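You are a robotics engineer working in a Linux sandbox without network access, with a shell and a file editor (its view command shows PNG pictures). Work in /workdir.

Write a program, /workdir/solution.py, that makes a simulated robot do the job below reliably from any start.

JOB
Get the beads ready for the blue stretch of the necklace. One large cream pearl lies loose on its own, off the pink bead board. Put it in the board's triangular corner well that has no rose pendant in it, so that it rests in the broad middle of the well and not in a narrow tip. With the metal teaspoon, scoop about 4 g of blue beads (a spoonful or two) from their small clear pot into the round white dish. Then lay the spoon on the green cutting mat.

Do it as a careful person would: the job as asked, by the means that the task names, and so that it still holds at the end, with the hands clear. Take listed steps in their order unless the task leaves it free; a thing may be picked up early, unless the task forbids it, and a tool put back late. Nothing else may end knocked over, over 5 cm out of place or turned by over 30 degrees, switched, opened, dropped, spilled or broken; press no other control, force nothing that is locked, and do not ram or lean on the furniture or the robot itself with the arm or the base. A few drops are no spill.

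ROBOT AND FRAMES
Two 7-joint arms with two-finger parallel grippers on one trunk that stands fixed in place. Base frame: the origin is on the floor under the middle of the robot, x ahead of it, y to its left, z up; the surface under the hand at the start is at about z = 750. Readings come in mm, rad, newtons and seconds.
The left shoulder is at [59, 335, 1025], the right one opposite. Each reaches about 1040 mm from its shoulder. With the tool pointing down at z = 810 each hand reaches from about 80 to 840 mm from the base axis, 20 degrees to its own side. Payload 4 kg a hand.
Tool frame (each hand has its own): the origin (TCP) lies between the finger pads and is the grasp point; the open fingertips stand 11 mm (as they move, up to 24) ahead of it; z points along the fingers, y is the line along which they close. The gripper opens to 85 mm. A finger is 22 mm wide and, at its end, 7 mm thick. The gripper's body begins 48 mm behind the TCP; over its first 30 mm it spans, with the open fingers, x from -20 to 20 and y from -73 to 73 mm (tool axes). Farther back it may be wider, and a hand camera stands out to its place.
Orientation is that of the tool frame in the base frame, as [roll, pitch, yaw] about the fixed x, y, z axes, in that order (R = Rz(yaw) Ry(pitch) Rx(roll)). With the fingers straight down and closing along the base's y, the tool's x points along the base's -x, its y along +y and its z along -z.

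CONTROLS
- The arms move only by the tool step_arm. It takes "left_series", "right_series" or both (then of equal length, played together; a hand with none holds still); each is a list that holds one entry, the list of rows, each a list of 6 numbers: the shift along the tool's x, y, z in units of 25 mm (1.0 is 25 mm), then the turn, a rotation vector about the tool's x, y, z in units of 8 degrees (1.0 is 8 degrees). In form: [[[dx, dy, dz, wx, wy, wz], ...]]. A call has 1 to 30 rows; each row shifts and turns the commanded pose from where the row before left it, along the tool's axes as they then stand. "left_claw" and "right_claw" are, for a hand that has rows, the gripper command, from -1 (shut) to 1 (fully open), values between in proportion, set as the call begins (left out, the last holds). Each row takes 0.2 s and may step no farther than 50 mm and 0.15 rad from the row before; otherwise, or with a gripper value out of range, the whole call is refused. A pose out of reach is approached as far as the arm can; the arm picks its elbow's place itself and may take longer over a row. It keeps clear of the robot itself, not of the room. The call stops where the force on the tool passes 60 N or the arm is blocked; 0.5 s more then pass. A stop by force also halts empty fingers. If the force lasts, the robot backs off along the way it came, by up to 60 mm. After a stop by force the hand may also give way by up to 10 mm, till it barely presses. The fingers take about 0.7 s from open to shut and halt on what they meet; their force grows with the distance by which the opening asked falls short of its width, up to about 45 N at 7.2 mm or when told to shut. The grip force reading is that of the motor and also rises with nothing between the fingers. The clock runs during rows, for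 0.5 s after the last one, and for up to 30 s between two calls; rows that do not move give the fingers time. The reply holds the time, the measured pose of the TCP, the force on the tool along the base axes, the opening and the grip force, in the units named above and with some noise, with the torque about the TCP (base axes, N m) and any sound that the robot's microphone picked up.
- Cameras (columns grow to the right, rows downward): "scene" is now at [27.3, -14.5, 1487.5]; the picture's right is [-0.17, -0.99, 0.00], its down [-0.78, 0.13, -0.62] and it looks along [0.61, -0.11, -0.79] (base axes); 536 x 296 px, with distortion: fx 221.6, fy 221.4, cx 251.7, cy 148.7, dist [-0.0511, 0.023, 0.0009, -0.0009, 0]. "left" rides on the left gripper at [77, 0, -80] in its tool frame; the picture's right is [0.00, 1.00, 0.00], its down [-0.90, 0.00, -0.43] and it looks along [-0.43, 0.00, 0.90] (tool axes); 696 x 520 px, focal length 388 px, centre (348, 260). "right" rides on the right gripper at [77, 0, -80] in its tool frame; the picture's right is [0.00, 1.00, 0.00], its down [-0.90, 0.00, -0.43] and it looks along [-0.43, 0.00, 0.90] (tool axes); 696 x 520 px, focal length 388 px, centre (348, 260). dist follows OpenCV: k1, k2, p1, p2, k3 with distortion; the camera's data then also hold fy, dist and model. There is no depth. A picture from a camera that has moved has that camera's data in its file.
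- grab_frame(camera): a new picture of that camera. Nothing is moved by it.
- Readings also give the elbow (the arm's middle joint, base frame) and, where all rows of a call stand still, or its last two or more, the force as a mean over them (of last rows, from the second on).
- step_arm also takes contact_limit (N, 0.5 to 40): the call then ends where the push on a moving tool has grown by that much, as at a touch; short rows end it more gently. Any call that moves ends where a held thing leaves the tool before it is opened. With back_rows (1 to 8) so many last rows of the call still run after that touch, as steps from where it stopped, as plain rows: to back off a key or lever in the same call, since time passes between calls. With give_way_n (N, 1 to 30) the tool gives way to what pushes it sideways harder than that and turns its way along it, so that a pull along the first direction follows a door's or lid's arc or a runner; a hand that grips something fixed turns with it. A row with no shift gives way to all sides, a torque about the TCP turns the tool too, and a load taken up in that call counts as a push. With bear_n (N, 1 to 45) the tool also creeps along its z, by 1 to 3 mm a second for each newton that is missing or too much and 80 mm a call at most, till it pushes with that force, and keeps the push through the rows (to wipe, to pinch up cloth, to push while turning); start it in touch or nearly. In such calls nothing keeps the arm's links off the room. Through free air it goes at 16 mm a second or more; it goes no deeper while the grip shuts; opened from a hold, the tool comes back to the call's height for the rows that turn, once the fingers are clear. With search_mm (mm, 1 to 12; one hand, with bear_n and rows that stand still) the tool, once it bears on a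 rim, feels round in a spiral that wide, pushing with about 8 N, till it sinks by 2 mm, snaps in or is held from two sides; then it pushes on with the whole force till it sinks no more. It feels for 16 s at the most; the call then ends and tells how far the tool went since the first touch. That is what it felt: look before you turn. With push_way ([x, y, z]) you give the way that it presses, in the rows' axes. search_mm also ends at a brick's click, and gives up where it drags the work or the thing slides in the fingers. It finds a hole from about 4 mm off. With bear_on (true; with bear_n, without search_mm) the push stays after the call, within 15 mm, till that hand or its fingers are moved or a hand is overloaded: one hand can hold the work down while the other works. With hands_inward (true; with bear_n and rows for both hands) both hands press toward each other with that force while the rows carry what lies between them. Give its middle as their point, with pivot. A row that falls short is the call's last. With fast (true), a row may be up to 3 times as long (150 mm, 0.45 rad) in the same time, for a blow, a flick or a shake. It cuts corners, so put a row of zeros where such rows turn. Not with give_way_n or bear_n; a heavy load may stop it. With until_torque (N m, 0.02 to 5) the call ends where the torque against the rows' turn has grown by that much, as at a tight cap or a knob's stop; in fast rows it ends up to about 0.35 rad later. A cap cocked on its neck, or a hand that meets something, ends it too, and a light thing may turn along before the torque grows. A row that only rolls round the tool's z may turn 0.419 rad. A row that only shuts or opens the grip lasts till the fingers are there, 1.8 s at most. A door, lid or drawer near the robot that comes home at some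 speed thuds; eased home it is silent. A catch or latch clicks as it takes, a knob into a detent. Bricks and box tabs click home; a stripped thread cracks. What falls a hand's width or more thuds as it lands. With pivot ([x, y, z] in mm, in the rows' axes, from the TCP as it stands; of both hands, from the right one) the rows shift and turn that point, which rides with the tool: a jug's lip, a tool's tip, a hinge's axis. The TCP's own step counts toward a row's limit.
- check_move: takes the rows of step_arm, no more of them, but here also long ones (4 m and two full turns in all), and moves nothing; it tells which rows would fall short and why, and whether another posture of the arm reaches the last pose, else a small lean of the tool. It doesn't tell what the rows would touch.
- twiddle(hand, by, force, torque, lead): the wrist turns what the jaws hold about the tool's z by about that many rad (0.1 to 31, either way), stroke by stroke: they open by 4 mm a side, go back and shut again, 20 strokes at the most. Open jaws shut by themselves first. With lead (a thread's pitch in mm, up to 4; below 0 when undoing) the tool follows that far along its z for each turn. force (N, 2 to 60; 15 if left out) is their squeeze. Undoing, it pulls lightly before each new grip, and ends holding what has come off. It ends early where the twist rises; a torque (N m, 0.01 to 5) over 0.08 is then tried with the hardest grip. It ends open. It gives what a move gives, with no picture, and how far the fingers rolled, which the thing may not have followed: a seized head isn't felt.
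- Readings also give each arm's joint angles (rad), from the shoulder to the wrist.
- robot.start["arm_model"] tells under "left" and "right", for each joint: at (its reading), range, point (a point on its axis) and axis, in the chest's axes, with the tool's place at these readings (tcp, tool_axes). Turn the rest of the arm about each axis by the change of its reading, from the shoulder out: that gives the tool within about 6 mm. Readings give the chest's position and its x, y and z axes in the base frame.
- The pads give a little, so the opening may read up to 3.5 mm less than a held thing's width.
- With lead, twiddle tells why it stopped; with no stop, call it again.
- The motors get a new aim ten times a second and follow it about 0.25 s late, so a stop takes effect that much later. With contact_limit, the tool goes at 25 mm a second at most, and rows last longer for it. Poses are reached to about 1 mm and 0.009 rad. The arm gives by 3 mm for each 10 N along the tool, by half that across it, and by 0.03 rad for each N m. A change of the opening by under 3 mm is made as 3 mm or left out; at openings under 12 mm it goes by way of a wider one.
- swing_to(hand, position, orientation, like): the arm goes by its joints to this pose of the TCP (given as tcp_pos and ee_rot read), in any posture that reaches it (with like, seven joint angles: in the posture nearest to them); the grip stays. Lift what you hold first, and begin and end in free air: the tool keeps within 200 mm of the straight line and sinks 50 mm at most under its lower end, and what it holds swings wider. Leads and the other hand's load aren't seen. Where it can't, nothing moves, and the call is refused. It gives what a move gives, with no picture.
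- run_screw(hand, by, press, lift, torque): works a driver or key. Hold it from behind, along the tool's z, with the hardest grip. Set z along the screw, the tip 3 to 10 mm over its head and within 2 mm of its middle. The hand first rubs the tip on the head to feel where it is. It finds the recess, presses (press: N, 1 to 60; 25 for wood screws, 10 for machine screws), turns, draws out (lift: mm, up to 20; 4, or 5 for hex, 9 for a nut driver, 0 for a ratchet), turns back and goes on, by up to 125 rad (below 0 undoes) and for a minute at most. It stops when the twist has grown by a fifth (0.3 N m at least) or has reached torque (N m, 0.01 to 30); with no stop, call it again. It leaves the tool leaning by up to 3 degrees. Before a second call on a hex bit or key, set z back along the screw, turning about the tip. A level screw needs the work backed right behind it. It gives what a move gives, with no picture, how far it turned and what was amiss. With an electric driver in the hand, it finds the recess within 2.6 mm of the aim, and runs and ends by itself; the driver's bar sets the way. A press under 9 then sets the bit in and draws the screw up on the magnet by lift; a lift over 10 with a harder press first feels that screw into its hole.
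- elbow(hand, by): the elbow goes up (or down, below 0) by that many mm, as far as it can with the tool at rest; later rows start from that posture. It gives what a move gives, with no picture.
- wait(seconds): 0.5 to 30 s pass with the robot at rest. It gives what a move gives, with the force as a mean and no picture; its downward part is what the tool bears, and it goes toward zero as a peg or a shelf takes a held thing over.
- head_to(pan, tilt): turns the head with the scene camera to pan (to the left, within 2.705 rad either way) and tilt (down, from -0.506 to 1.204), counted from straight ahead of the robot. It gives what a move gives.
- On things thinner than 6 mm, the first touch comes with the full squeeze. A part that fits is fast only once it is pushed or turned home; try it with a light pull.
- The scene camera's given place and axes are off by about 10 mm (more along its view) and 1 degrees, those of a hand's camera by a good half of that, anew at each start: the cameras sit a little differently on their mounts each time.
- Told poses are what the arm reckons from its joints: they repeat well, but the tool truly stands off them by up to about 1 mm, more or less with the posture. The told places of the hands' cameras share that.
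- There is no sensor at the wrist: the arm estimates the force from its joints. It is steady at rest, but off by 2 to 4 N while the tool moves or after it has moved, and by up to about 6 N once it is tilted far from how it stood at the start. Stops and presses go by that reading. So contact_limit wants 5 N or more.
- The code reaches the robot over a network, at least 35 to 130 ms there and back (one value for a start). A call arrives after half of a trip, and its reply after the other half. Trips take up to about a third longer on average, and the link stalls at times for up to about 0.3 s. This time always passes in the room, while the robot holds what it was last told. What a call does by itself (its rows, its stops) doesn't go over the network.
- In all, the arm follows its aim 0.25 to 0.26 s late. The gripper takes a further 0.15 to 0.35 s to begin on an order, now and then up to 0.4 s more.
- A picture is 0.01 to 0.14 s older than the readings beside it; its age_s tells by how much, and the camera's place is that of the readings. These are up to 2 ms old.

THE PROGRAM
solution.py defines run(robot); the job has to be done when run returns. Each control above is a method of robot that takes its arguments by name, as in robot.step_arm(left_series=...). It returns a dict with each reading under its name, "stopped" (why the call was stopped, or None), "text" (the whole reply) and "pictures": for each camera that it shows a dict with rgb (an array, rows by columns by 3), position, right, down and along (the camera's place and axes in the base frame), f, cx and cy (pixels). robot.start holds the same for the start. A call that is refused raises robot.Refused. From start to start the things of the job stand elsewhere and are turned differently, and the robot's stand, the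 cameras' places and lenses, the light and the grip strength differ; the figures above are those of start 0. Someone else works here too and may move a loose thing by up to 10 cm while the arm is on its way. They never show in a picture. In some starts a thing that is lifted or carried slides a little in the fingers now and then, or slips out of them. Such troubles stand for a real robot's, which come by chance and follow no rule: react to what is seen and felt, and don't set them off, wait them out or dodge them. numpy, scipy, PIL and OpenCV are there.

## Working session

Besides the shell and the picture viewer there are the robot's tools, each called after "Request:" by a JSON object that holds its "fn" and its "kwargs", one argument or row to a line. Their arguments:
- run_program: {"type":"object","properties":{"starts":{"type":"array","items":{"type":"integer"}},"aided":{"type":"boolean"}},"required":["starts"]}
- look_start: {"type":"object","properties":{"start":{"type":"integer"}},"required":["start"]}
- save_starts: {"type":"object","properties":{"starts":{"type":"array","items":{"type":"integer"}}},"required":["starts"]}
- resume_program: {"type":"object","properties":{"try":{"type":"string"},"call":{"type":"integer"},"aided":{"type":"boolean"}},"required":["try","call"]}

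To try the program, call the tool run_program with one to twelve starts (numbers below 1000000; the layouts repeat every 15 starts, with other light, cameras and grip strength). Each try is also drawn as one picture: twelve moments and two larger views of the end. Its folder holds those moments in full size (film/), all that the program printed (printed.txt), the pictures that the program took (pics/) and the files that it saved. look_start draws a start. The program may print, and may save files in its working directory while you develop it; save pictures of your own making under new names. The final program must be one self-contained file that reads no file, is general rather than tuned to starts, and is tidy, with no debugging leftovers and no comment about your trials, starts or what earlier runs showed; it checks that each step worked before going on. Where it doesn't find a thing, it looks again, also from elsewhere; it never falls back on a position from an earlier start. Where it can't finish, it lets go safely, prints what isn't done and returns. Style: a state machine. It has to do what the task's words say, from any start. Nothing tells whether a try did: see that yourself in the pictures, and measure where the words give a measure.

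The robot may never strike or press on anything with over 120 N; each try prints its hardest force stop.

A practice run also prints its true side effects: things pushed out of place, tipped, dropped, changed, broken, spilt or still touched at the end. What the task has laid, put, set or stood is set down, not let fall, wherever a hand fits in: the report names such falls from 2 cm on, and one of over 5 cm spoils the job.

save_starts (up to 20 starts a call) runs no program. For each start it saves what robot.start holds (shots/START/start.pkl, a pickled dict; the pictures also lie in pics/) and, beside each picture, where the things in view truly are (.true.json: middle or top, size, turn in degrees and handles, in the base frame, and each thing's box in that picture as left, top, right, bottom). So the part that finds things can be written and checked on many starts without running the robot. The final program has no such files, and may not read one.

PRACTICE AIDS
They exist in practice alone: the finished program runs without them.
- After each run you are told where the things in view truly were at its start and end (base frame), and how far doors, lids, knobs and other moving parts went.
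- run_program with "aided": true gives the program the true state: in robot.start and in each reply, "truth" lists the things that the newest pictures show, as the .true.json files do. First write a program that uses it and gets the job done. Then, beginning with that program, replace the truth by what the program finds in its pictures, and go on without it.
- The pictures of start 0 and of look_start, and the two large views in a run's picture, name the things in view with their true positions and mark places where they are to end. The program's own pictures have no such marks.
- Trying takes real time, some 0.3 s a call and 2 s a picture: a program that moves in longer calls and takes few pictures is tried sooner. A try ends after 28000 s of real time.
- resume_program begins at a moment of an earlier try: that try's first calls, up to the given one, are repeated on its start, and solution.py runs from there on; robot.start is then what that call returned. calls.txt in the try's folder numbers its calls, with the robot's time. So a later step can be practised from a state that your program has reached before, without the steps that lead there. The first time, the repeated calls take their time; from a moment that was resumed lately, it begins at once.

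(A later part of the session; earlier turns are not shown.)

```bash
cd /workdir && cat src/a_head.py src/b_camera.py
```

```text
"""Put the loose pearl into the bead board's empty corner well, spoon about 4 g of blue
beads into the dish and lay the spoon on the cutting mat.

Lengths are in mm and angles in degrees, in the robot's base frame, unless noted.
A pose is a pair (position, rotation matrix).
"""
import functools
import itertools

import cv2
import numpy as np
from scipy import ndimage, optimize
from scipy.spatial.transform import Rotation

TABLE = 750.0
MAT_TOP = TABLE + 3.0
UP = np.array([0.0, 0.0, 1.0])
CAMERA_MOUNT = np.array([77.0, 0.0, -80.0])
CAMERA_AXES = np.array([[0.0, -0.903, -0.4296], [1.0, 0.0, 0.0], [0.0, -0.4296, 0.903]])
FINGER_TIP = 24.0
FINGER_HALF_WIDTH = 11.0
FULLY_OPEN = 85.0
AMPLE_ROOM = 0.35
WOOD_TINTS = (0.22, -0.30)


class Setback(Exception):
    """A step did not work out; the state machine decides how to go on."""


# ---------------------------------------------------------------- geometry

def turned(axis, degrees):
    return Rotation.from_euler(axis, degrees, degrees=True).as_matrix()


def heading(yaw):
    return np.array([np.cos(np.radians(yaw)), np.sin(np.radians(yaw)), 0.0])


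def bearing(vector):
    return float(np.degrees(np.arctan2(vector[1], vector[0])))


def wrapped(degrees):
    return (degrees + 180.0) % 360.0 - 180.0


def at_height(point, z):
    return np.array([point[0], point[1], z], float)


def gap(a, b):
    """Distance between two points, seen from above."""
    return float(np.hypot(a[0] - b[0], a[1] - b[1]))


def tool_frame(yaw, pitch=90.0):
    """Fingers point toward yaw, pitch below the horizontal, with the camera on that side."""
    return turned("z", yaw) @ turned("y", pitch - 90.0) @ np.diag([1.0, -1.0, -1.0])


def raised(pose, by):
    return pose[0] + by * UP, pose[1]


def angle_between(first, last):
    """The turn from one pose to another, in rad."""
    return float(np.arccos(np.clip((np.sum(first[1] * last[1]) - 1.0) / 2.0, -1.0, 1.0)))


def aimed(target, distance, yaw, pitch=90.0):
    """The pose from which the hand's camera looks straight at a target."""
    frame = tool_frame(yaw, pitch)
    return np.array(target, float) - frame @ (CAMERA_MOUNT + distance * CAMERA_AXES[:, 2]), frame


def between(first, last, count):
    """Evenly spaced poses on the straight way from one pose to another, without the first."""
    turn = Rotation.from_matrix(first[1].T @ last[1]).as_rotvec()
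    return [(first[0] + (last[0] - first[0]) * k / count,
             first[1] @ Rotation.from_rotvec(turn * k / count).as_matrix())
            for k in range(1, count + 1)]


def subdivided(start, poses, step, turn):
    """The way from start through poses, in steps of at most step mm and turn rad."""
    way = []
    for pose in poses:
        count = max(np.linalg.norm(pose[0] - start[0]) / step, angle_between(start, pose) / turn)
        if count > 0.02:
            way += between(start, pose, int(np.ceil(count)))
            start = pose
    return way or [start]


def rows_along(start, poses):
    """step_arm rows that lead from start through poses, one row each."""
    rows = []
    for pose in poses:
        shift = start[1].T @ (pose[0] - start[0]) / 25.0
        turn = Rotation.from_matrix(start[1].T @ pose[1]).as_rotvec(degrees=True) / 8.0
        rows.append([float(value) for value in (*shift, *turn)])
        start = pose
    return rows


# ---------------------------------------------------------------- cameras

class View:
    """A hand camera's picture with its place in the room.

    The picture also holds the fingers' opening and the gains that even out its colour cast.
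    mount corrects the told place: a shift (mm) and a turn (rad), both in the camera's axes.
    """

    def __init__(self, picture, mount=np.zeros(6)):
        self.picture = picture
        self.rgb = (picture["rgb"] * picture["gains"]).astype(np.float32)
        self.f = float(picture["f"])
        self.middle = np.array([picture["cx"], picture["cy"]], float) - 0.5
        told = np.column_stack([picture["right"], picture["down"], picture["along"]])
        self.origin = np.array(picture["position"], float) + told @ mount[:3]
        self.axes = told @ Rotation.from_rotvec(mount[3:]).as_matrix()
        self.tool = told @ CAMERA_AXES.T
        self.tcp = np.array(picture["position"], float) - self.tool @ CAMERA_MOUNT

    def project(self, points):
        local = (np.asarray(points, float) - self.origin) @ self.axes
        return self.middle + self.f * local[..., :2] / np.maximum(local[..., 2:], 1e-6)

    def rays(self, pixels):
        flat = (np.asarray(pixels, float) - self.middle) / self.f
        return np.concatenate([flat, np.ones_like(flat[..., :1])], axis=-1) @ self.axes.T

    def on_plane(self, pixels, z):
        rays = self.rays(pixels)
        return self.origin + rays * ((z - self.origin[2]) / rays[..., 2])[..., None]

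    def clear(self):
        """Where the hand's own fingers do not hide the room."""
        half = self.picture["opening"] / 2.0
        tip = np.sqrt(57.5 ** 2 - (half - 5.5) ** 2) - 33.0
        finger = [(12, half - 1.5, tip + 1), (12, half + 9, tip + 1), (12, half - 1.5, tip - 42),
                  (14, half + 20, tip - 16), (14, half + 24, tip - 42)]
        link = [(20, half + 1, tip - 36), (20, half + 20, tip - 36), (20, half + 42, tip - 44),
                (20, 80, tip - 75), (20, half / 2, tip - 75)]
        hidden = np.zeros(self.rgb.shape[:2], np.uint8)
        for part, side in itertools.product((finger, link), (1, -1)):
            corners = np.array([(x * face, y * side, z) for x, y, z in part for face in (1, -1)])
            pixels = np.clip(self.project(self.tcp + corners @ self.tool.T), -3000, 3000)
            cv2.fillConvexPoly(hidden, cv2.convexHull(pixels.astype(np.int32)), 1)
        return hidden == 0

    def sample(self, image, points):
        """The values of an image of this view's size where the points appear."""
        pixels = self.project(points).astype(np.float32)
        grid = pixels.reshape(-1, pixels.shape[-2], 2)
        values = cv2.remap(image, grid[..., 0], grid[..., 1], cv2.INTER_LINEAR)
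        return values.reshape(pixels.shape[:-1] + image.shape[2:])

    def shows(self, points):
        return self.sample(self.clear.astype(np.float32), points) > 0.99

    def tints(self):
        """Log brightness, red over green and blue over green; the last two ignore shadows."""
        logs = np.log(blurred(self.rgb, 0.9) + 6.0)
        return logs.mean(axis=2), logs[..., 0] - logs[..., 1], logs[..., 2] - logs[..., 1]

    def colour(self):
        """How far each pixel is from the white and grey of the room's light."""
        return np.hypot(self.tints[1] - 0.07, self.tints[2] + 0.06)

    def green(self):
        _, red, blue = (blurred(tint, 1.2) for tint in self.tints)
        return opened((red < -0.03) & (blue < 0.10), 2) & self.clear

    def pink(self):
        _, red, blue = (blurred(tint, 1.2) for tint in self.tints)
        return opened((red + 1.3 * blue > 0.13) & (red > 0.12) & (red > blue + 0.08), 1) & self.clear

    def blue(self):
        return np.clip((self.tints[2] - self.tints[1]) / 0.5, 0.0, 1.0) * self.clear


class Chart:
    """A square grid on a level plane; its rows run along x and its columns along y."""

    def __init__(self, centre, reach, cell, z):
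        self.cell, self.z = cell, z
        self.corner = np.array(centre[:2], float) - reach
        steps = np.arange(int(2 * reach / cell) + 1)
        self.points = self.place(np.stack(np.meshgrid(steps, steps, indexing="ij"), axis=-1))

    def place(self, cells):
        flat = self.corner + np.asarray(cells, float) * self.cell
        return np.concatenate([flat, np.full_like(flat[..., :1], self.z)], axis=-1)

    def cells(self, points):
        return (np.asarray(points, float)[..., :2] - self.corner) / self.cell


def blurred(image, sigma):
    return cv2.GaussianBlur(image.astype(np.float32), (0, 0), sigma)


def disc(radius):
    size = 2 * int(round(radius)) + 1
    return cv2.getStructuringElement(cv2.MORPH_ELLIPSE, (size, size))


def opened(mask, radius):
    return cv2.morphologyEx(mask.astype(np.uint8), cv2.MORPH_OPEN, disc(radius)) > 0


def closed(mask, radius):
    return cv2.morphologyEx(mask.astype(np.uint8), cv2.MORPH_CLOSE, disc(radius)) > 0


def grown(mask, radius):
    return cv2.dilate(mask.astype(np.uint8), disc(radius)) > 0


def fit_outline(view, evidence, outline, guess, spread, searches):
    """Adjust the parameters of an outline so that evidence drops across it.

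    outline(parameters) gives short segments that run anticlockwise round the thing, spread
    says how far each parameter may be off, and searches how far to look in each round (mm).
    Returns the parameters and the share of the outline that lies on an edge.
    """
    guess, spread = np.array(guess, float), np.array(spread, float)
    parameters, share = guess, 0.0
    evidence, clear = evidence.astype(np.float32), view.clear.astype(np.float32)
    for search in searches:
        segments = outline(parameters)
        ends = view.project(segments)
        along = ends[:, 1] - ends[:, 0]
        outward = along[:, ::-1] * [-1.0, 1.0] / np.linalg.norm(along, axis=1, keepdims=True)
        scale = view.f / np.linalg.norm(segments.mean(axis=(0, 1)) - view.origin)
        offsets = np.arange(-search * scale - 2.5, search * scale + 2.6, 0.25)
        probes = (ends.mean(axis=1)[:, None] + offsets[:, None] * outward[:, None]).astype(np.float32)
        profiles = cv2.remap(evidence, probes[..., 0], probes[..., 1], cv2.INTER_LINEAR)
        seen = cv2.remap(clear, probes[..., 0], probes[..., 1], cv2.INTER_LINEAR).min(axis=1) > 0.99
        if seen.sum() < 12:
            return parameters, 0.0
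        drops = -ndimage.gaussian_filter1d(profiles, 4.0, axis=1, order=1, mode="nearest")
        best = (drops * (1.0 - 0.3 * (offsets / offsets[-1]) ** 2)).argmax(axis=1)
        strength = np.maximum(drops[np.arange(len(best)), best], 0.0) * seen
        weight = np.minimum(1.0, strength / (np.median(strength[seen]) + 1e-9))
        edge = probes[np.arange(len(best)), best]
        tolerance = max(0.7, 0.2 * search * scale)

        def misses(trial):
            return np.sum((view.project(outline(trial)).mean(axis=1) - edge) * outward, axis=1)

        parameters = optimize.least_squares(
            lambda trial: np.r_[weight * misses(trial) / tolerance, (trial - guess) / spread],
            parameters, loss="soft_l1", x_scale=spread).x
        share = float(np.mean((np.abs(misses(parameters)) < max(1.5, 0.8 * scale)) & (weight > 0.3)))
    return parameters, share


def segments_of(points):
    return np.stack([points[:-1], points[1:]], axis=1)


def circle(centre, radius, z, count=72):
    angles = np.linspace(0.0, 2.0 * np.pi, count + 1)
    return at_height(centre, z) + radius * np.column_stack([np.cos(angles), np.sin(angles), 0.0 * angles])


def balanced(view):
    """The gains that give the table, which fills most of a view, the tints of wood."""
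    bright, red, blue = (tint[view.clear] for tint in view.tints)
    lit = bright > np.median(bright)
    return view.picture["gains"] * np.exp([WOOD_TINTS[0] - np.median(red[lit]), 0.0, WOOD_TINTS[1] - np.median(blue[lit])])


def calibrate(pictures, centre):
    """The mount correction with which the mat's print lies at one place in all pictures.

    Returns it with the number of marks that agree.
    """
    chart = Chart(centre, 170.0, 0.5, MAT_TOP)
    sift = cv2.SIFT_create(1500, contrastThreshold=0.015)
    marks = []
    for picture in pictures:
        view = View(picture)
        grey = blurred(view.rgb.mean(axis=2), 0.5)
        relief = view.sample(grey / (blurred(grey, 8.0) + 2.0), chart.points)
        on_mat = ~grown(~closed(view.green, 3), 5)
        inside = view.sample(on_mat.astype(np.uint8), chart.points)
        image = np.clip(100 + 250 * (relief - 1.0), 0, 255).astype(np.uint8)
        found = {key.pt: key.size for key in sift.detect(image, inside)}
        keys, codes = sift.compute(image, [cv2.KeyPoint(*at, max(size, 5.0), 0) for at, size in found.items()])
        if len(keys) < 10:
            continue
        places = chart.place([key.pt[::-1] for key in keys])
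        marks.append((picture, places, view.project(places), codes))
    pairs = []
    for (one, places_a, pixels_a, codes_a), (other, places_b, pixels_b, codes_b) in itertools.combinations(marks, 2):
        unlike = np.sqrt(np.maximum(0, (codes_a ** 2).sum(1)[:, None] + (codes_b ** 2).sum(1) - 2 * codes_a @ codes_b.T))
        unlike[np.linalg.norm(places_a[:, None] - places_b, axis=2) > 45.0] = 1e4
        best = unlike.argmin(axis=1)
        two = np.partition(unlike, 1, axis=1)
        sure = (two[:, 0] < 0.8 * two[:, 1]) & (unlike.argmin(axis=0)[best] == np.arange(len(best)))
        pairs.append((one, pixels_a[sure], other, pixels_b[best[sure]]))
    if not pairs:
        return np.zeros(6), 0

    def misfit(mount):
        return np.concatenate([View(one, mount).on_plane(a, MAT_TOP) - View(other, mount).on_plane(b, MAT_TOP)
                               for one, a, other, b in pairs])[:, :2]

    spread = np.array([8.0, 8.0, 10.0, 0.015, 0.015, 0.015])
    mount = np.zeros(6)
    for scale in (6.0, 2.0, 0.7, 0.4):
        mount = optimize.least_squares(lambda m: np.r_[misfit(m).ravel() / scale, m / spread], mount,
                                       loss="cauchy", x_scale=spread).x
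    return mount, int(np.sum(np.linalg.norm(misfit(mount), axis=1) < 1.0))
```

```bash
cd /workdir && cat src/c_arm.py
```

```text
# ---------------------------------------------------------------- arms

class Reach:
    """The arm's kinematics, for judging many ways at once before one is taken."""

    SEEDS = np.array([[0.0, 0.7, swivel, 1.5, *wrist, roll]
                      for swivel in (-0.4, -1.1)
                      for wrist in ((0.4, 1.2), (0.4, -0.6), (2.0, 1.0), (-1.5, 1.0))
                      for roll in (-1.8, 0.0, 1.8)])

    def __init__(self, start, side):
        model = start["arm_model"][side]
        chest, frame = np.array(start["chest position"]), np.array(start["chest axes"]).T
        self.at = np.array(model["at"])
        self.low, self.high = np.array(model["range"]).T
        self.points = np.array(model["point"]) @ frame.T + chest
        self.axes = np.array(model["axis"]) @ frame.T
        self.axes /= np.linalg.norm(self.axes, axis=1, keepdims=True)
        self.tcp = frame @ model["tcp"] + chest
        self.tool = frame @ np.array(model["tool_axes"]).T
        self.shoulder = self.points[1]

    def forward(self, joints):
        """TCP, tool frame, joint points and joint axes for a batch of postures."""
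        frame = np.tile(np.eye(3), (len(joints), 1, 1))
        shift = np.zeros((len(joints), 3))
        points, axes = [], []
        for point, axis, angle in zip(self.points, self.axes, (joints - self.at).T):
            points.append(frame @ point + shift)
            axes.append(frame @ axis)
            frame = frame @ Rotation.from_rotvec(angle[:, None] * axis).as_matrix()
            shift = points[-1] - frame @ point
        return frame @ self.tcp + shift, frame @ self.tool, np.stack(points, 1), np.stack(axes, 1)

    def solve(self, joints, places, frames, rounds):
        """Postures near the given ones that reach the poses, and the room that each leaves."""
        for _ in range(rounds):
            tcp, tool, points, axes = self.forward(joints)
            turn = Rotation.from_matrix(frames @ tool.transpose(0, 2, 1)).as_rotvec()
            error = np.concatenate([(places - tcp) / 300.0, turn], axis=1)
            lever = np.concatenate([np.cross(axes, tcp[:, None] - points) / 300.0, axes], axis=2)
            normal = lever.transpose(0, 2, 1) @ lever + 1e-3 * np.eye(6)
            step = (lever @ np.linalg.solve(normal, error[..., None]))[..., 0]
            step *= 0.4 / np.maximum(0.4, np.abs(step).max(axis=1, keepdims=True))
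            joints = np.clip(joints + step, self.low, self.high)
        room = np.minimum(joints - self.low, self.high - joints) * [1.0, 1.0, 1.0, 0.6, 0.6, 1.3, 0.6]
        elbow_room = (points[:, 3, 2] - TABLE - 220.0) / 400.0
        wrist = points[:, 5, :2] - self.shoulder[:2] * [1.0, -1.0]
        wrist_room = np.minimum(np.linalg.norm(wrist, axis=1) - 125.0, wrist[:, 0]) / 250.0
        missed = np.maximum(0.0, np.linalg.norm(error, axis=1) - 0.02)
        return joints, np.min([room.min(axis=1), elbow_room, wrist_room], axis=0) - 10.0 * missed

    def follow(self, joints, ways, lead=0):
        """The least room to the arm's limits along each way (equally many poses each).

        Over the first lead poses the arm may still be leaving a limit at which it stands.
        """
        places = np.array([[pose[0] for pose in way] for way in ways]).swapaxes(0, 1)
        frames = np.array([[pose[1] for pose in way] for way in ways]).swapaxes(0, 1)
        joints = np.broadcast_to(joints, (len(ways), 7))
        place, frame = self.forward(joints)[:2]
        least = np.full(len(ways), np.inf)
        grace = np.maximum(0.0, 0.1 - self.solve(joints, place, frame, 1)[1])
        for k, (goal, goal_frame) in enumerate(zip(places, frames)):
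            turn = Rotation.from_matrix(frame.transpose(0, 2, 1) @ goal_frame).as_rotvec()
            count = 1 + int(max(np.linalg.norm(turn, axis=1).max() / 0.25,
                                np.linalg.norm(goal - place, axis=1).max() / 70.0))
            for part in np.arange(1, count + 1) / count:
                joints, room = self.solve(joints, place + part * (goal - place),
                                          frame @ Rotation.from_rotvec(part * turn).as_matrix(), 3)
                least = np.minimum(least, room + grace * (k < lead))
            place, frame = goal, goal_frame
        return least

    def enter(self, ways):
        """For each way, the room that its best first posture leaves, and that posture."""
        firsts = {}
        for way in ways:
            firsts.setdefault(way[0][0].tobytes() + way[0][1].tobytes(), way[0])
        count = len(self.SEEDS)
        joints, room = self.solve(np.tile(self.SEEDS, (len(firsts), 1)),
                                  np.repeat([pose[0] for pose in firsts.values()], count, axis=0),
                                  np.repeat([pose[1] for pose in firsts.values()], count, axis=0), 30)
        choices = {}
        for key, postures, rooms in zip(firsts, joints.reshape(-1, count, 7), room.reshape(-1, count)):
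            choices[key] = []
            for k in np.argsort(-rooms):
                if rooms[k] > 0 and all(np.abs(postures[k] - other).max() > 0.45 for other in choices[key]):
                    choices[key].append(postures[k])
        trials = [(k, posture) for k, way in enumerate(ways)
                  for posture in choices[way[0][0].tobytes() + way[0][1].tobytes()][:4]]
        best, postures = np.full(len(ways), -1.0), [None] * len(ways)
        if trials:
            rooms = self.follow(np.array([posture for _, posture in trials]), [ways[k] for k, _ in trials])
            for (k, posture), room in zip(trials, rooms):
                if room > best[k]:
                    best[k], postures[k] = room, posture
        return best, postures


class Link:
    """The robot and its newest readings."""

    def __init__(self, robot):
        self.robot, self.readings = robot, robot.start

    def call(self, control, **orders):
        try:
            return getattr(self.robot, control)(**orders)
        except self.robot.Refused as refusal:
            raise Setback(f"{control} was refused: {refusal}") from refusal

    def act(self, control, **orders):
        self.readings = self.call(control, **orders)
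        return self.readings["stopped"]


class Arm:
    """One arm with its gripper and its camera."""

    TRAVEL_HEIGHT = TABLE + 100.0
    LEAST_ROOM = 0.04

    def __init__(self, link, side):
        self.link, self.side = link, side
        self.sign = 1.0 if side == "left" else -1.0
        self.reach = Reach(link.robot.start, side)
        self.mount, self.gains = np.zeros(6), np.ones(3)

    def reading(self, name):
        return self.link.readings[f"{self.side}_{name}"]

    @property
    def pose(self):
        return np.array(self.reading("tcp_pos"), float), Rotation.from_euler("xyz", self.reading("ee_rot")).as_matrix()

    @property
    def opening(self):
        return float(self.reading("gripper_width"))

    def step(self, rows, opening=None, **limits):
        if opening is not None:
            limits[f"{self.side}_claw"] = float(np.clip(2.0 * opening / FULLY_OPEN - 1.0, -1.0, 1.0))
        return self.link.act("step_arm", **{f"{self.side}_series": [rows]}, **limits)

    def move(self, poses, step=40.0, turn=0.13, opening=None):
        """Go through the poses in straight lines."""
        way = subdivided(self.pose, poses, step, turn)
        for first in range(0, len(way), 29):
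            part = way[first:first + 29]
            stopped = self.step(rows_along(self.pose, part + part[-1:]), opening)
            if stopped:
                raise Setback(stopped)
            if np.linalg.norm(self.pose[0] - part[-1][0]) > 8.0 or angle_between(self.pose, part[-1]) > 0.06:
                raise Setback(f"the {self.side} hand fell short of its aim")

    def lower(self, pose):
        """Go slowly toward a pose and stop at a touch; tells whether there was one."""
        way = subdivided(self.pose, [pose], 2.0, 0.05)
        return any(self.step(rows_along(self.pose, way[first:first + 30]), contact_limit=6.0)
                   for first in range(0, len(way), 30))

    def rise(self):
        self.move([raised(self.pose, max(0.0, self.TRAVEL_HEIGHT - self.pose[0][2]))], 15.0)

    def grip(self, opening):
        self.step([[0.0] * 6] * 6, opening)
        return self.opening

    def look(self):
        picture = self.link.call("grab_frame", camera=self.side)["pictures"][self.side]
        return View({**picture, "opening": self.opening, "gains": self.gains}, self.mount)

    def can(self, poses):
        rows = rows_along(self.pose, poses)
        return "short" not in self.link.call("check_move", **{f"{self.side}_series": [rows]})["text"]

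    def lead_ins(self, goal):
        """The ways to a pose at a safe height: turning the short way round and the long way."""
        first, last = (raised(pose, max(0.0, self.TRAVEL_HEIGHT - pose[0][2])) for pose in (self.pose, goal))
        middle = between(first, last, 2)[0]
        return [[first, (middle[0], turned("z", turn) @ middle[1]), last] for turn in (0.0, 180.0)]

    def begin(self, ways, costs=0.0, opening=None, loaded=False):
        """Go to the first pose of the best of some ways, ready to follow it; returns its index."""
        costs = np.broadcast_to(costs, len(ways))
        leads = [lead + way for way in ways for lead in self.lead_ins(way[0])]
        room = self.reach.follow(self.reading("joint angles"), leads, 2)
        turning = np.array([angle_between(lead[0], lead[1]) + angle_between(lead[1], lead[2]) for lead in leads])
        for k in np.argsort(np.repeat(costs, 2) + 0.03 * turning - np.minimum(room, AMPLE_ROOM) + 9.0 * (room < self.LEAST_ROOM))[:20]:
            if room[k] >= self.LEAST_ROOM and self.can(leads[k]):
                speed = (20.0, 0.09) if loaded else (40.0, 0.13)
                self.move(leads[k][:4], *speed, opening)
                return int(k // 2)
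        if not loaded:
            return self.swing_into(ways, costs, opening)
        raise Setback(f"the {self.side} hand has no way to go on")

    def swing_into(self, ways, costs, opening):
        """Take up another posture, high over the table, from which one of the ways can be followed."""
        def aloft(pose):
            return at_height(pose[0] + 0.15 * (self.reach.shoulder - pose[0]), max(pose[0][2], TABLE + 230.0)), pose[1]

        entries = [[aloft(way[0])] + way for way in ways]
        room, postures = self.reach.enter(entries)
        for k in np.argsort(costs - np.minimum(room, AMPLE_ROOM) + 9.0 * (room < self.LEAST_ROOM))[:4]:
            if room[k] < self.LEAST_ROOM:
                break
            self.rise()
            self.move([aloft(self.pose)])
            place, frame = entries[k][0]
            try:
                self.link.act("swing_to", hand=self.side, position=place.tolist(), like=postures[k].tolist(),
                              orientation=Rotation.from_matrix(frame).as_euler("xyz").tolist())
            except Setback:
                continue
            if self.can(entries[k]):
                self.move(entries[k][:2], opening=opening)
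                return int(k)
        raise Setback(f"the {self.side} hand cannot get there")
```

```bash
cd /workdir && cat src/d_things.py
```

```text
# ---------------------------------------------------------------- finding the things

PEARL_RADIUS, BEAD_RADIUS = 4.0, 3.6
POT_RADIUS, POT_HEIGHT, POT_INNER_RADIUS = 30.5, 60.0, 27.5
HEAP_TOP = TABLE + 29.0
DISH_RADIUS, DISH_HEIGHT = 57.3, 31.0
BOARD_WIDTH, BOARD_TOP = 240.0, MAT_TOP + 13.0
WELL_INSET = (38.1, 35.7)
WELL_FLOOR = MAT_TOP + 2.0
SPOON_LENGTH, SPOON_RIM = 140.0, 8.5
# Distance behind the bowl's tip, half width, and height over the bowl's rim.
SPOON_SHAPE = np.array([(0, 0, 0), (0.6, 2.3, 0), (2, 4.3, 0), (5, 7.1, 0), (10, 10.3, 0), (16, 12.8, 0),
                        (20, 13.9, 0), (24, 14.4, 0), (28, 14.3, 0), (32, 13.3, 0), (37, 10.7, 0),
                        (41, 7.0, 0), (44, 2.8, 0), (48, 2.2, 3), (56, 2.1, 4.5), (70, 2.7, 4),
                        (98, 3.8, -1), (125, 4.3, -5), (136, 4.3, -6.5), (139, 2.8, -7), (140, 0, -7)])


def whole_view(view, cell, z):
    """A chart of about all that a view shows of the table."""
    height = view.origin[2] - z
    return Chart(view.on_plane(view.middle, z), min(1.1 * height, 480.0), cell, z)


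def disc_mean(image, radius):
    kernel = disc(radius).astype(np.float32)
    return cv2.filter2D(image.astype(np.float32), -1, kernel / kernel.sum(), borderType=cv2.BORDER_CONSTANT)


def peak(score):
    return np.array(np.unravel_index(np.argmax(score), score.shape))


def largest(mask):
    labels, count = ndimage.label(mask)
    return labels == 1 + np.argmax(np.bincount(labels[mask] - 1)) if count else mask


def ring_values(image, radius, count=12):
    """For each cell, the image's values at places evenly round it."""
    return np.stack([np.roll(image, np.round(radius * heading(yaw)[:2]).astype(int), axis=(0, 1))
                     for yaw in np.arange(count) * 360.0 / count])


def find_mat(views):
    """The mat's front edge (x) and its right and left edges (y)."""
    points = []
    for view in views:
        chart = whole_view(view, 3.0, MAT_TOP)
        mask = opened(view.sample(closed(view.green, 4).astype(np.uint8), chart.points), 5)
        labels, count = ndimage.label(mask)
        points += [chart.points[labels == k] for k in range(1, count + 1) if np.sum(labels == k) > 900]
    if not points:
        return None
    points = np.concatenate(points)
    return np.percentile(points[:, 0], 0.5), *np.percentile(points[:, 1], [0.2, 99.8])


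def find_board(views):
    """About the middle of the bead board's front edge."""
    points = []
    for view in views:
        chart = whole_view(view, 3.0, MAT_TOP + 5.0)
        mask = opened(closed(view.sample(view.pink.astype(np.uint8), chart.points), 3), 4)
        mask &= grown(view.sample(view.green.astype(np.uint8), chart.points), 40)
        if mask.any():
            points.append(chart.points[largest(mask)])
    if not points:
        return None
    points = np.concatenate(points)
    front = np.percentile(points[:, 0], 1.0)
    sides = np.percentile(points[points[:, 0] < front + 50.0, 1], [1.0, 99.0])
    return np.array([front, sides.mean(), 0.0])


def on_board(board, points):
    """Places given from the middle of the board's front edge, in the base frame."""
    return at_height(board, 0.0) + np.asarray(points, float) @ turned("z", board[2]).T


def fit_board(view, board, searches):
    """The middle of the board's front edge and its turn, or None."""
    half, z = BOARD_WIDTH / 2.0, MAT_TOP + 1.0
    edges = np.concatenate([segments_of(np.linspace(first, last, 21)) for first, last in (
        ((90, half, z), (8, half, z)), ((0, half - 8, z), (0, 0, z)),
        ((0, 0, z), (0, 8 - half, z)), ((8, -half, z), (90, -half, z)))])
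    evidence = np.clip(view.tints[1], -0.1, 0.2) + 0.2 * view.tints[0]
    board, share = fit_outline(view, evidence, lambda trial: on_board(trial, edges), board,
                               (20.0, 20.0, 8.0), searches)
    return board if share > 0.3 else None


def well_middle(board, side):
    """The broad middle of the front corner well on that side (1 left, -1 right)."""
    return on_board(board, (WELL_INSET[0], side * (BOARD_WIDTH / 2.0 - WELL_INSET[1]), WELL_FLOOR))


def well_clutter(view, board, side):
    """How much fine relief, such as a pendant's, is seen over a well's middle."""
    chart = Chart(well_middle(board, side), 12.0, 0.5, BOARD_TOP)
    relief = np.abs(view.tints[0] - cv2.medianBlur(view.tints[0], 5)) + np.abs(view.tints[1] - blurred(view.tints[1], 3.0))
    seen = view.shows(chart.points)
    return float(np.mean(view.sample(relief, chart.points)[seen])) if seen.mean() > 0.5 else None


def find_pearls(view, near=None, reach=0.0):
    """Lone, pale, pearl-sized spots as (score, middle), the most distinct first."""
    z = MAT_TOP + 2.5
    chart = whole_view(view, 1.0, z) if near is None else Chart(near, reach + 12.0, 0.5, z)
    seen = view.shows(chart.points)
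    colour = view.sample(np.minimum(view.colour, 0.35) * (view.blue < 0.3), chart.points)
    bright = view.sample(view.tints[0], chart.points)
    inner, outer = 3.0 / chart.cell, 8.0 / chart.cell
    contrast = ring_values(blurred(colour, 1.0 / chart.cell), outer, 20) - disc_mean(colour, inner)
    contrast += 0.12 * np.clip(disc_mean(bright, inner) - ring_values(blurred(bright, 1.0 / chart.cell), outer, 20), 0, 1)
    score = contrast.min(axis=0) * ~grown(~np.pad(seen[1:-1, 1:-1], 1), 9.0 / chart.cell)
    score *= (disc_mean(colour, inner) < 0.22) & (disc_mean(view.sample(view.blue, chart.points), inner) < 0.1)
    strength = contrast.mean(axis=0)
    spots = []
    while len(spots) < 6 and score.max() > 0.06:
        cell = peak(score)
        close = np.linalg.norm(chart.points - chart.place(cell), axis=-1) < 6.0
        weights = np.maximum(1e-9, strength[close] - 0.5 * strength[tuple(cell)])
        middle = np.average(chart.points[close], axis=0, weights=weights)
        z = ground_at(view, middle, 10.0) + PEARL_RADIUS
        spots.append((float(score.max()), view.on_plane(view.project(middle), z)))
        score[grown(close, 6.0 / chart.cell)] = 0.0
    return spots


def ground_at(view, point, radius):
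    """The height of what a thing lies on, judged by the colours round it."""
    ring = circle(point, radius, point[2], 24)
    if view.sample(view.pink.astype(np.float32), ring).mean() > 0.5:
        return WELL_FLOOR
    return MAT_TOP if view.sample(view.green.astype(np.float32), ring).mean() > 0.5 else TABLE


def find_dish(view):
    """The middle of the round white dish, or None."""
    chart = whole_view(view, 3.0, TABLE + DISH_HEIGHT)
    seen = view.shows(chart.points)
    bright = view.tints[0] > np.median(view.tints[0][view.clear]) - 0.35
    white = view.sample((((view.colour < 0.11) & bright) | (view.blue > 0.3)).astype(np.float32), chart.points) * seen
    plain = white * (view.sample(view.blue, chart.points) < 0.3)
    inner, outer = (DISH_RADIUS - 5.0) / chart.cell, (DISH_RADIUS + 16.0) / chart.cell
    score = disc_mean(white, inner) - ring_values(blurred(white, 1.5), outer).mean(axis=0)
    score *= disc_mean(plain, inner) > 0.4
    if score.max() < 0.5:
        return None
    middle, share = fit_outline(view, -np.minimum(view.colour, 0.25),
                                lambda trial: segments_of(circle(trial, trial[2], chart.z)),
                                at_height(chart.place(peak(score)), DISH_RADIUS), (20.0, 20.0, 1.0), (12.0, 5.0, 3.0))
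    return at_height(middle, TABLE) if share > 0.3 else None


def find_pot(view):
    """The middle of the pot, by its heap of blue beads, or None."""
    chart = whole_view(view, 2.0, HEAP_TOP)
    seen = view.shows(chart.points)
    blue = view.sample(np.minimum(1.0, 2.0 * view.blue), chart.points)
    inner = (POT_INNER_RADIUS - 4.0) / chart.cell
    around = np.maximum(blurred(blue, 1.5), 0.5 * ~seen)
    score = disc_mean(blue, inner) - ring_values(around, 50.0 / chart.cell).mean(axis=0)
    grain = view.sample(np.abs(view.tints[0] - blurred(view.tints[0], 3.0)), chart.points)
    score *= disc_mean(grain, 0.6 * inner) > 0.035
    if score.max() < 0.7:
        return None
    chart = Chart(chart.place(peak(score)), 48.0, 0.75, HEAP_TOP)
    red, _, blue = np.moveaxis(view.sample(blurred(view.rgb, 0.8), chart.points), 2, 0)
    lit = (blue - 1.15 * red) * (view.sample(view.blue, chart.points) > 0.95)
    if np.sum(lit > 0.0) < 500:
        return None
    heap = largest(closed(opened(lit > 0.5 * np.percentile(lit[lit > 0.0], 90), 1.5), 8))
    if not heap.any():
        return None
    hull = cv2.moments(cv2.convexHull(np.argwhere(heap).astype(np.int32)))
    return at_height(chart.place([hull["m10"] / hull["m00"], hull["m01"] / hull["m00"]]), TABLE)


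def heap_is_at(view, pot):
    """Whether the heap of blue beads is still at the pot's place, as far as that is in view."""
    points = circle(pot, 0.7 * POT_INNER_RADIUS, HEAP_TOP - 5.0, 24)
    seen = view.shows(points)
    return not seen.any() or np.mean(view.sample(view.blue, points)[seen] > 0.3) > 0.7


def find_beads(view, middle, reach):
    """The pixels of the blue beads that lie open to view at about the height of a point near them."""
    scale = view.f / ((middle - view.origin) @ view.axes[:, 2])
    radius = BEAD_RADIUS * scale
    red, _, blue = np.moveaxis(blurred(view.rgb, 0.6), 2, 0)
    lit = np.clip(blue - 1.15 * red, 0.0, 2.0 * red)
    blobs = blurred(lit, 0.42 * radius) - 0.8 * blurred(lit, 0.75 * radius)
    rows, columns = np.nonzero((blobs == ndimage.maximum_filter(blobs, footprint=disc(0.8 * radius)))
                               & (blurred(view.blue, 0.3 * radius) > 0.8))
    pixels = np.column_stack([columns, rows])
    strength = blobs[rows, columns] / np.median(view.rgb[..., 1][view.clear])
    return pixels[(np.linalg.norm(pixels - view.project(middle), axis=1) < reach * scale) & (strength > 0.08)]


def count_in_dish(view, dish):
    return len(find_beads(view, dish + 8.0 * UP, DISH_RADIUS - 8.0))


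def spoon_outline(length=SPOON_LENGTH):
    """The spoon's edge, anticlockwise, in its own frame: from the bowl's tip, x forward, z up."""
    lengths = np.r_[0.0, np.cumsum(np.linalg.norm(np.diff(SPOON_SHAPE, axis=0), axis=1))]
    side = np.column_stack([np.interp(np.arange(0.0, lengths[-1], 2.0), lengths, column)
                            for column in SPOON_SHAPE.T]) * [-1.0, 1.0, 1.0]
    side = side[side[:, 0] >= -length]
    return np.concatenate([side[:0:-1] * [1.0, -1.0, 1.0], side])


def metal(view):
    """High where a pixel looks like bare steel rather than wood, mat or shadow."""
    bright = view.tints[0]
    ground = cv2.resize(cv2.medianBlur((cv2.resize(bright, None, fx=0.25, fy=0.25) * 40).astype(np.uint8), 41),
                        bright.shape[::-1]) / 40.0
    return (np.clip(1.0 - view.colour / 0.25, 0.0, 1.0) + np.clip(np.abs(ground - bright) - 0.15, 0.0, 0.6)).astype(np.float32)


def fit_spoon(view, tip, yaw, searches):
    """The tip and the heading of a lying spoon, refined from a guess, or None."""
    outline = segments_of(spoon_outline())
    fitted, share = fit_outline(
        view, metal(view), lambda trial: at_height(trial, tip[2]) + outline @ turned("z", trial[2]).T,
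        (tip[0], tip[1], yaw), (8.0, 8.0, 8.0), searches)
    return (at_height(fitted, tip[2]), float(fitted[2])) if share > 0.4 else None


def spoon_match(view):
    """The score, the middle and the heading of what looks most like the lying spoon."""
    chart = whole_view(view, 2.5, TABLE + SPOON_RIM + 1.5)
    seen = view.shows(chart.points)
    cell_pixels = chart.cell * view.f / (view.origin[2] - TABLE)
    image = view.sample(blurred(metal(view), 0.3 * cell_pixels), chart.points)
    image[~seen] = np.median(image[seen])
    steps = np.arange(-34, 35) * chart.cell
    grid = np.stack(np.meshgrid(steps, steps, indexing="ij"), axis=-1)
    best = (0.0, None, None)
    for yaw in np.arange(0.0, 180.0, 4.0):
        behind, aside = SPOON_LENGTH / 2.0 - grid @ heading(yaw)[:2], grid @ heading(yaw + 90.0)[:2]
        beyond = np.abs(aside) - np.interp(behind, SPOON_SHAPE[:, 0], SPOON_SHAPE[:, 1])
        kernels = []
        for first, last in ((0.0, 44.0), (55.0, 138.0)):
            part = (behind > first) & (behind < last)
            inside, outside = part & (beyond < 0.0), part & (beyond > 3.0) & (beyond < 11.0)
            kernels += [(inside / inside.sum() - flank / flank.sum()).astype(np.float32)
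                        for flank in (outside & (aside > 0), outside & (aside < 0))]
        for turn, way in ((0.0, 1), (180.0, -1)):
            score = np.min([cv2.filter2D(image, -1, kernel[::way, ::way]) for kernel in kernels], axis=0)
            if score.max() > best[0]:
                best = (score.max(), chart.place(peak(score)), yaw + turn)
    return best


def find_spoon(*views):
    """The tip and the heading of the lying spoon, from the view that shows it best, or None."""
    score, middle, yaw, view = max(((*spoon_match(view), view) for view in views), key=lambda match: match[0])
    if score < 0.4:
        return None
    middle = view.on_plane(view.project(middle), ground_at(view, middle, 20.0) + SPOON_RIM)
    return fit_spoon(view, middle + SPOON_LENGTH / 2.0 * heading(yaw), yaw, (6.0, 3.0, 1.5))


class Hold:
    """How the spoon sits between the fingers.

    They pinch the handle at one place of the tool; the spoon may slide along and turn there.
    As the handle tapers, the fingers' opening tells of a slide, too.
    """

    PITCH = 45.0
    BEHIND_TIP = 98.0
    SLIDE_PER_OPENING = 15.0
    FRAME = tool_frame(0.0, PITCH)
    CORNER = np.array([-FINGER_HALF_WIDTH, 0.0, FINGER_TIP])
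    PINCH = CORNER + FRAME.T @ UP * (SPOON_RIM - 1.4)

    def __init__(self, behind_tip=BEHIND_TIP, pitch=0.0, yaw=0.0, roll=0.0, opening=None):
        self.parameters, self.opening = (behind_tip, pitch, yaw, roll), opening
        self.axes = self.FRAME.T @ turned("z", yaw) @ turned("y", pitch) @ turned("x", roll)
        self.tip = self.PINCH + self.axes @ [behind_tip, 0.0, 1.0]

    @property
    def is_secure(self):
        _, pitch, _, roll = self.parameters
        return abs(pitch) < 16.0 and abs(roll) < 11.0

    @property
    def can_scoop(self):
        return self.is_secure and self.parameters[0] > 80.0

    def pose(self, tip, yaw, pitch=0.0):
        """The tool's pose that puts the bowl's tip there, heading yaw and dipping by pitch."""
        frame = turned("z", yaw) @ turned("y", pitch) @ self.axes.T
        return np.array(tip, float) - frame @ self.tip, frame

    def spoon(self, pose):
        """The tip and the heading of the spoon with the tool at a pose."""
        return pose[0] + pose[1] @ self.tip, bearing(pose[1] @ self.axes[:, 1]) - 90.0

    def felt(self, opening):
        """The hold after the slide that a new opening tells of."""
        behind_tip, *turn = self.parameters
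        return Hold(behind_tip + self.SLIDE_PER_OPENING * (opening - self.opening), *turn, opening)

    def seen(self, view, roll=0.01):
        """The hold as the hand's own camera shows it, allowing for so much roll, or None."""
        edge = segments_of(spoon_outline(75.0))

        def outline(trial):
            hold = Hold(*trial)
            return view.tcp + (hold.tip + edge @ hold.axes.T) @ view.tool.T

        evidence, best = np.maximum(metal(view), view.blue), (None, 0.0)
        for change in ((0.0, 0.0), (0.0, 5.0), (0.0, -5.0), (-6.0, 0.0), (6.0, 0.0), (0.0, 11.0)):
            fit = fit_outline(view, evidence, outline, np.add(self.parameters, (*change, 0.0, 0.0)),
                              (2.0, 3.0, 0.6, roll), (4.0, 2.0, 1.2))
            best = max(best, fit, key=lambda fit: fit[1])
            if best[1] > 0.7:
                break
        return Hold(*best[0], self.opening) if best[1] > 0.5 else None

    def load(self, view):
        """How many beads the bowl carries, without their darker mirror images, with those that a heap hides."""
        tip, axes = view.tcp + view.tool @ self.tip, view.tool @ self.axes
        pixels = find_beads(view, tip - 20.0 * axes[:, 0], 32.0)
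        rays, eye = view.rays(pixels) @ axes, (view.origin - tip) @ axes
        ahead, aside, _ = (eye - rays * eye[2] / rays[:, 2:]).T
        overhang = np.interp(-ahead, (15.0, 25.0), (10.0, -0.5))
        inside = (np.abs(aside) < np.interp(-ahead, SPOON_SHAPE[:, 0], SPOON_SHAPE[:, 1]) + overhang) & (ahead > -42.0)
        red, _, blue = blurred(view.rgb, 2.0)[pixels[inside, 1], pixels[inside, 0]].T
        paleness = red * red / blue
        seen = np.sum(paleness > 0.45 * paleness.max(initial=0.0))
        return int(seen + 0.6 * max(0, seen - 6) + 0.5)
```

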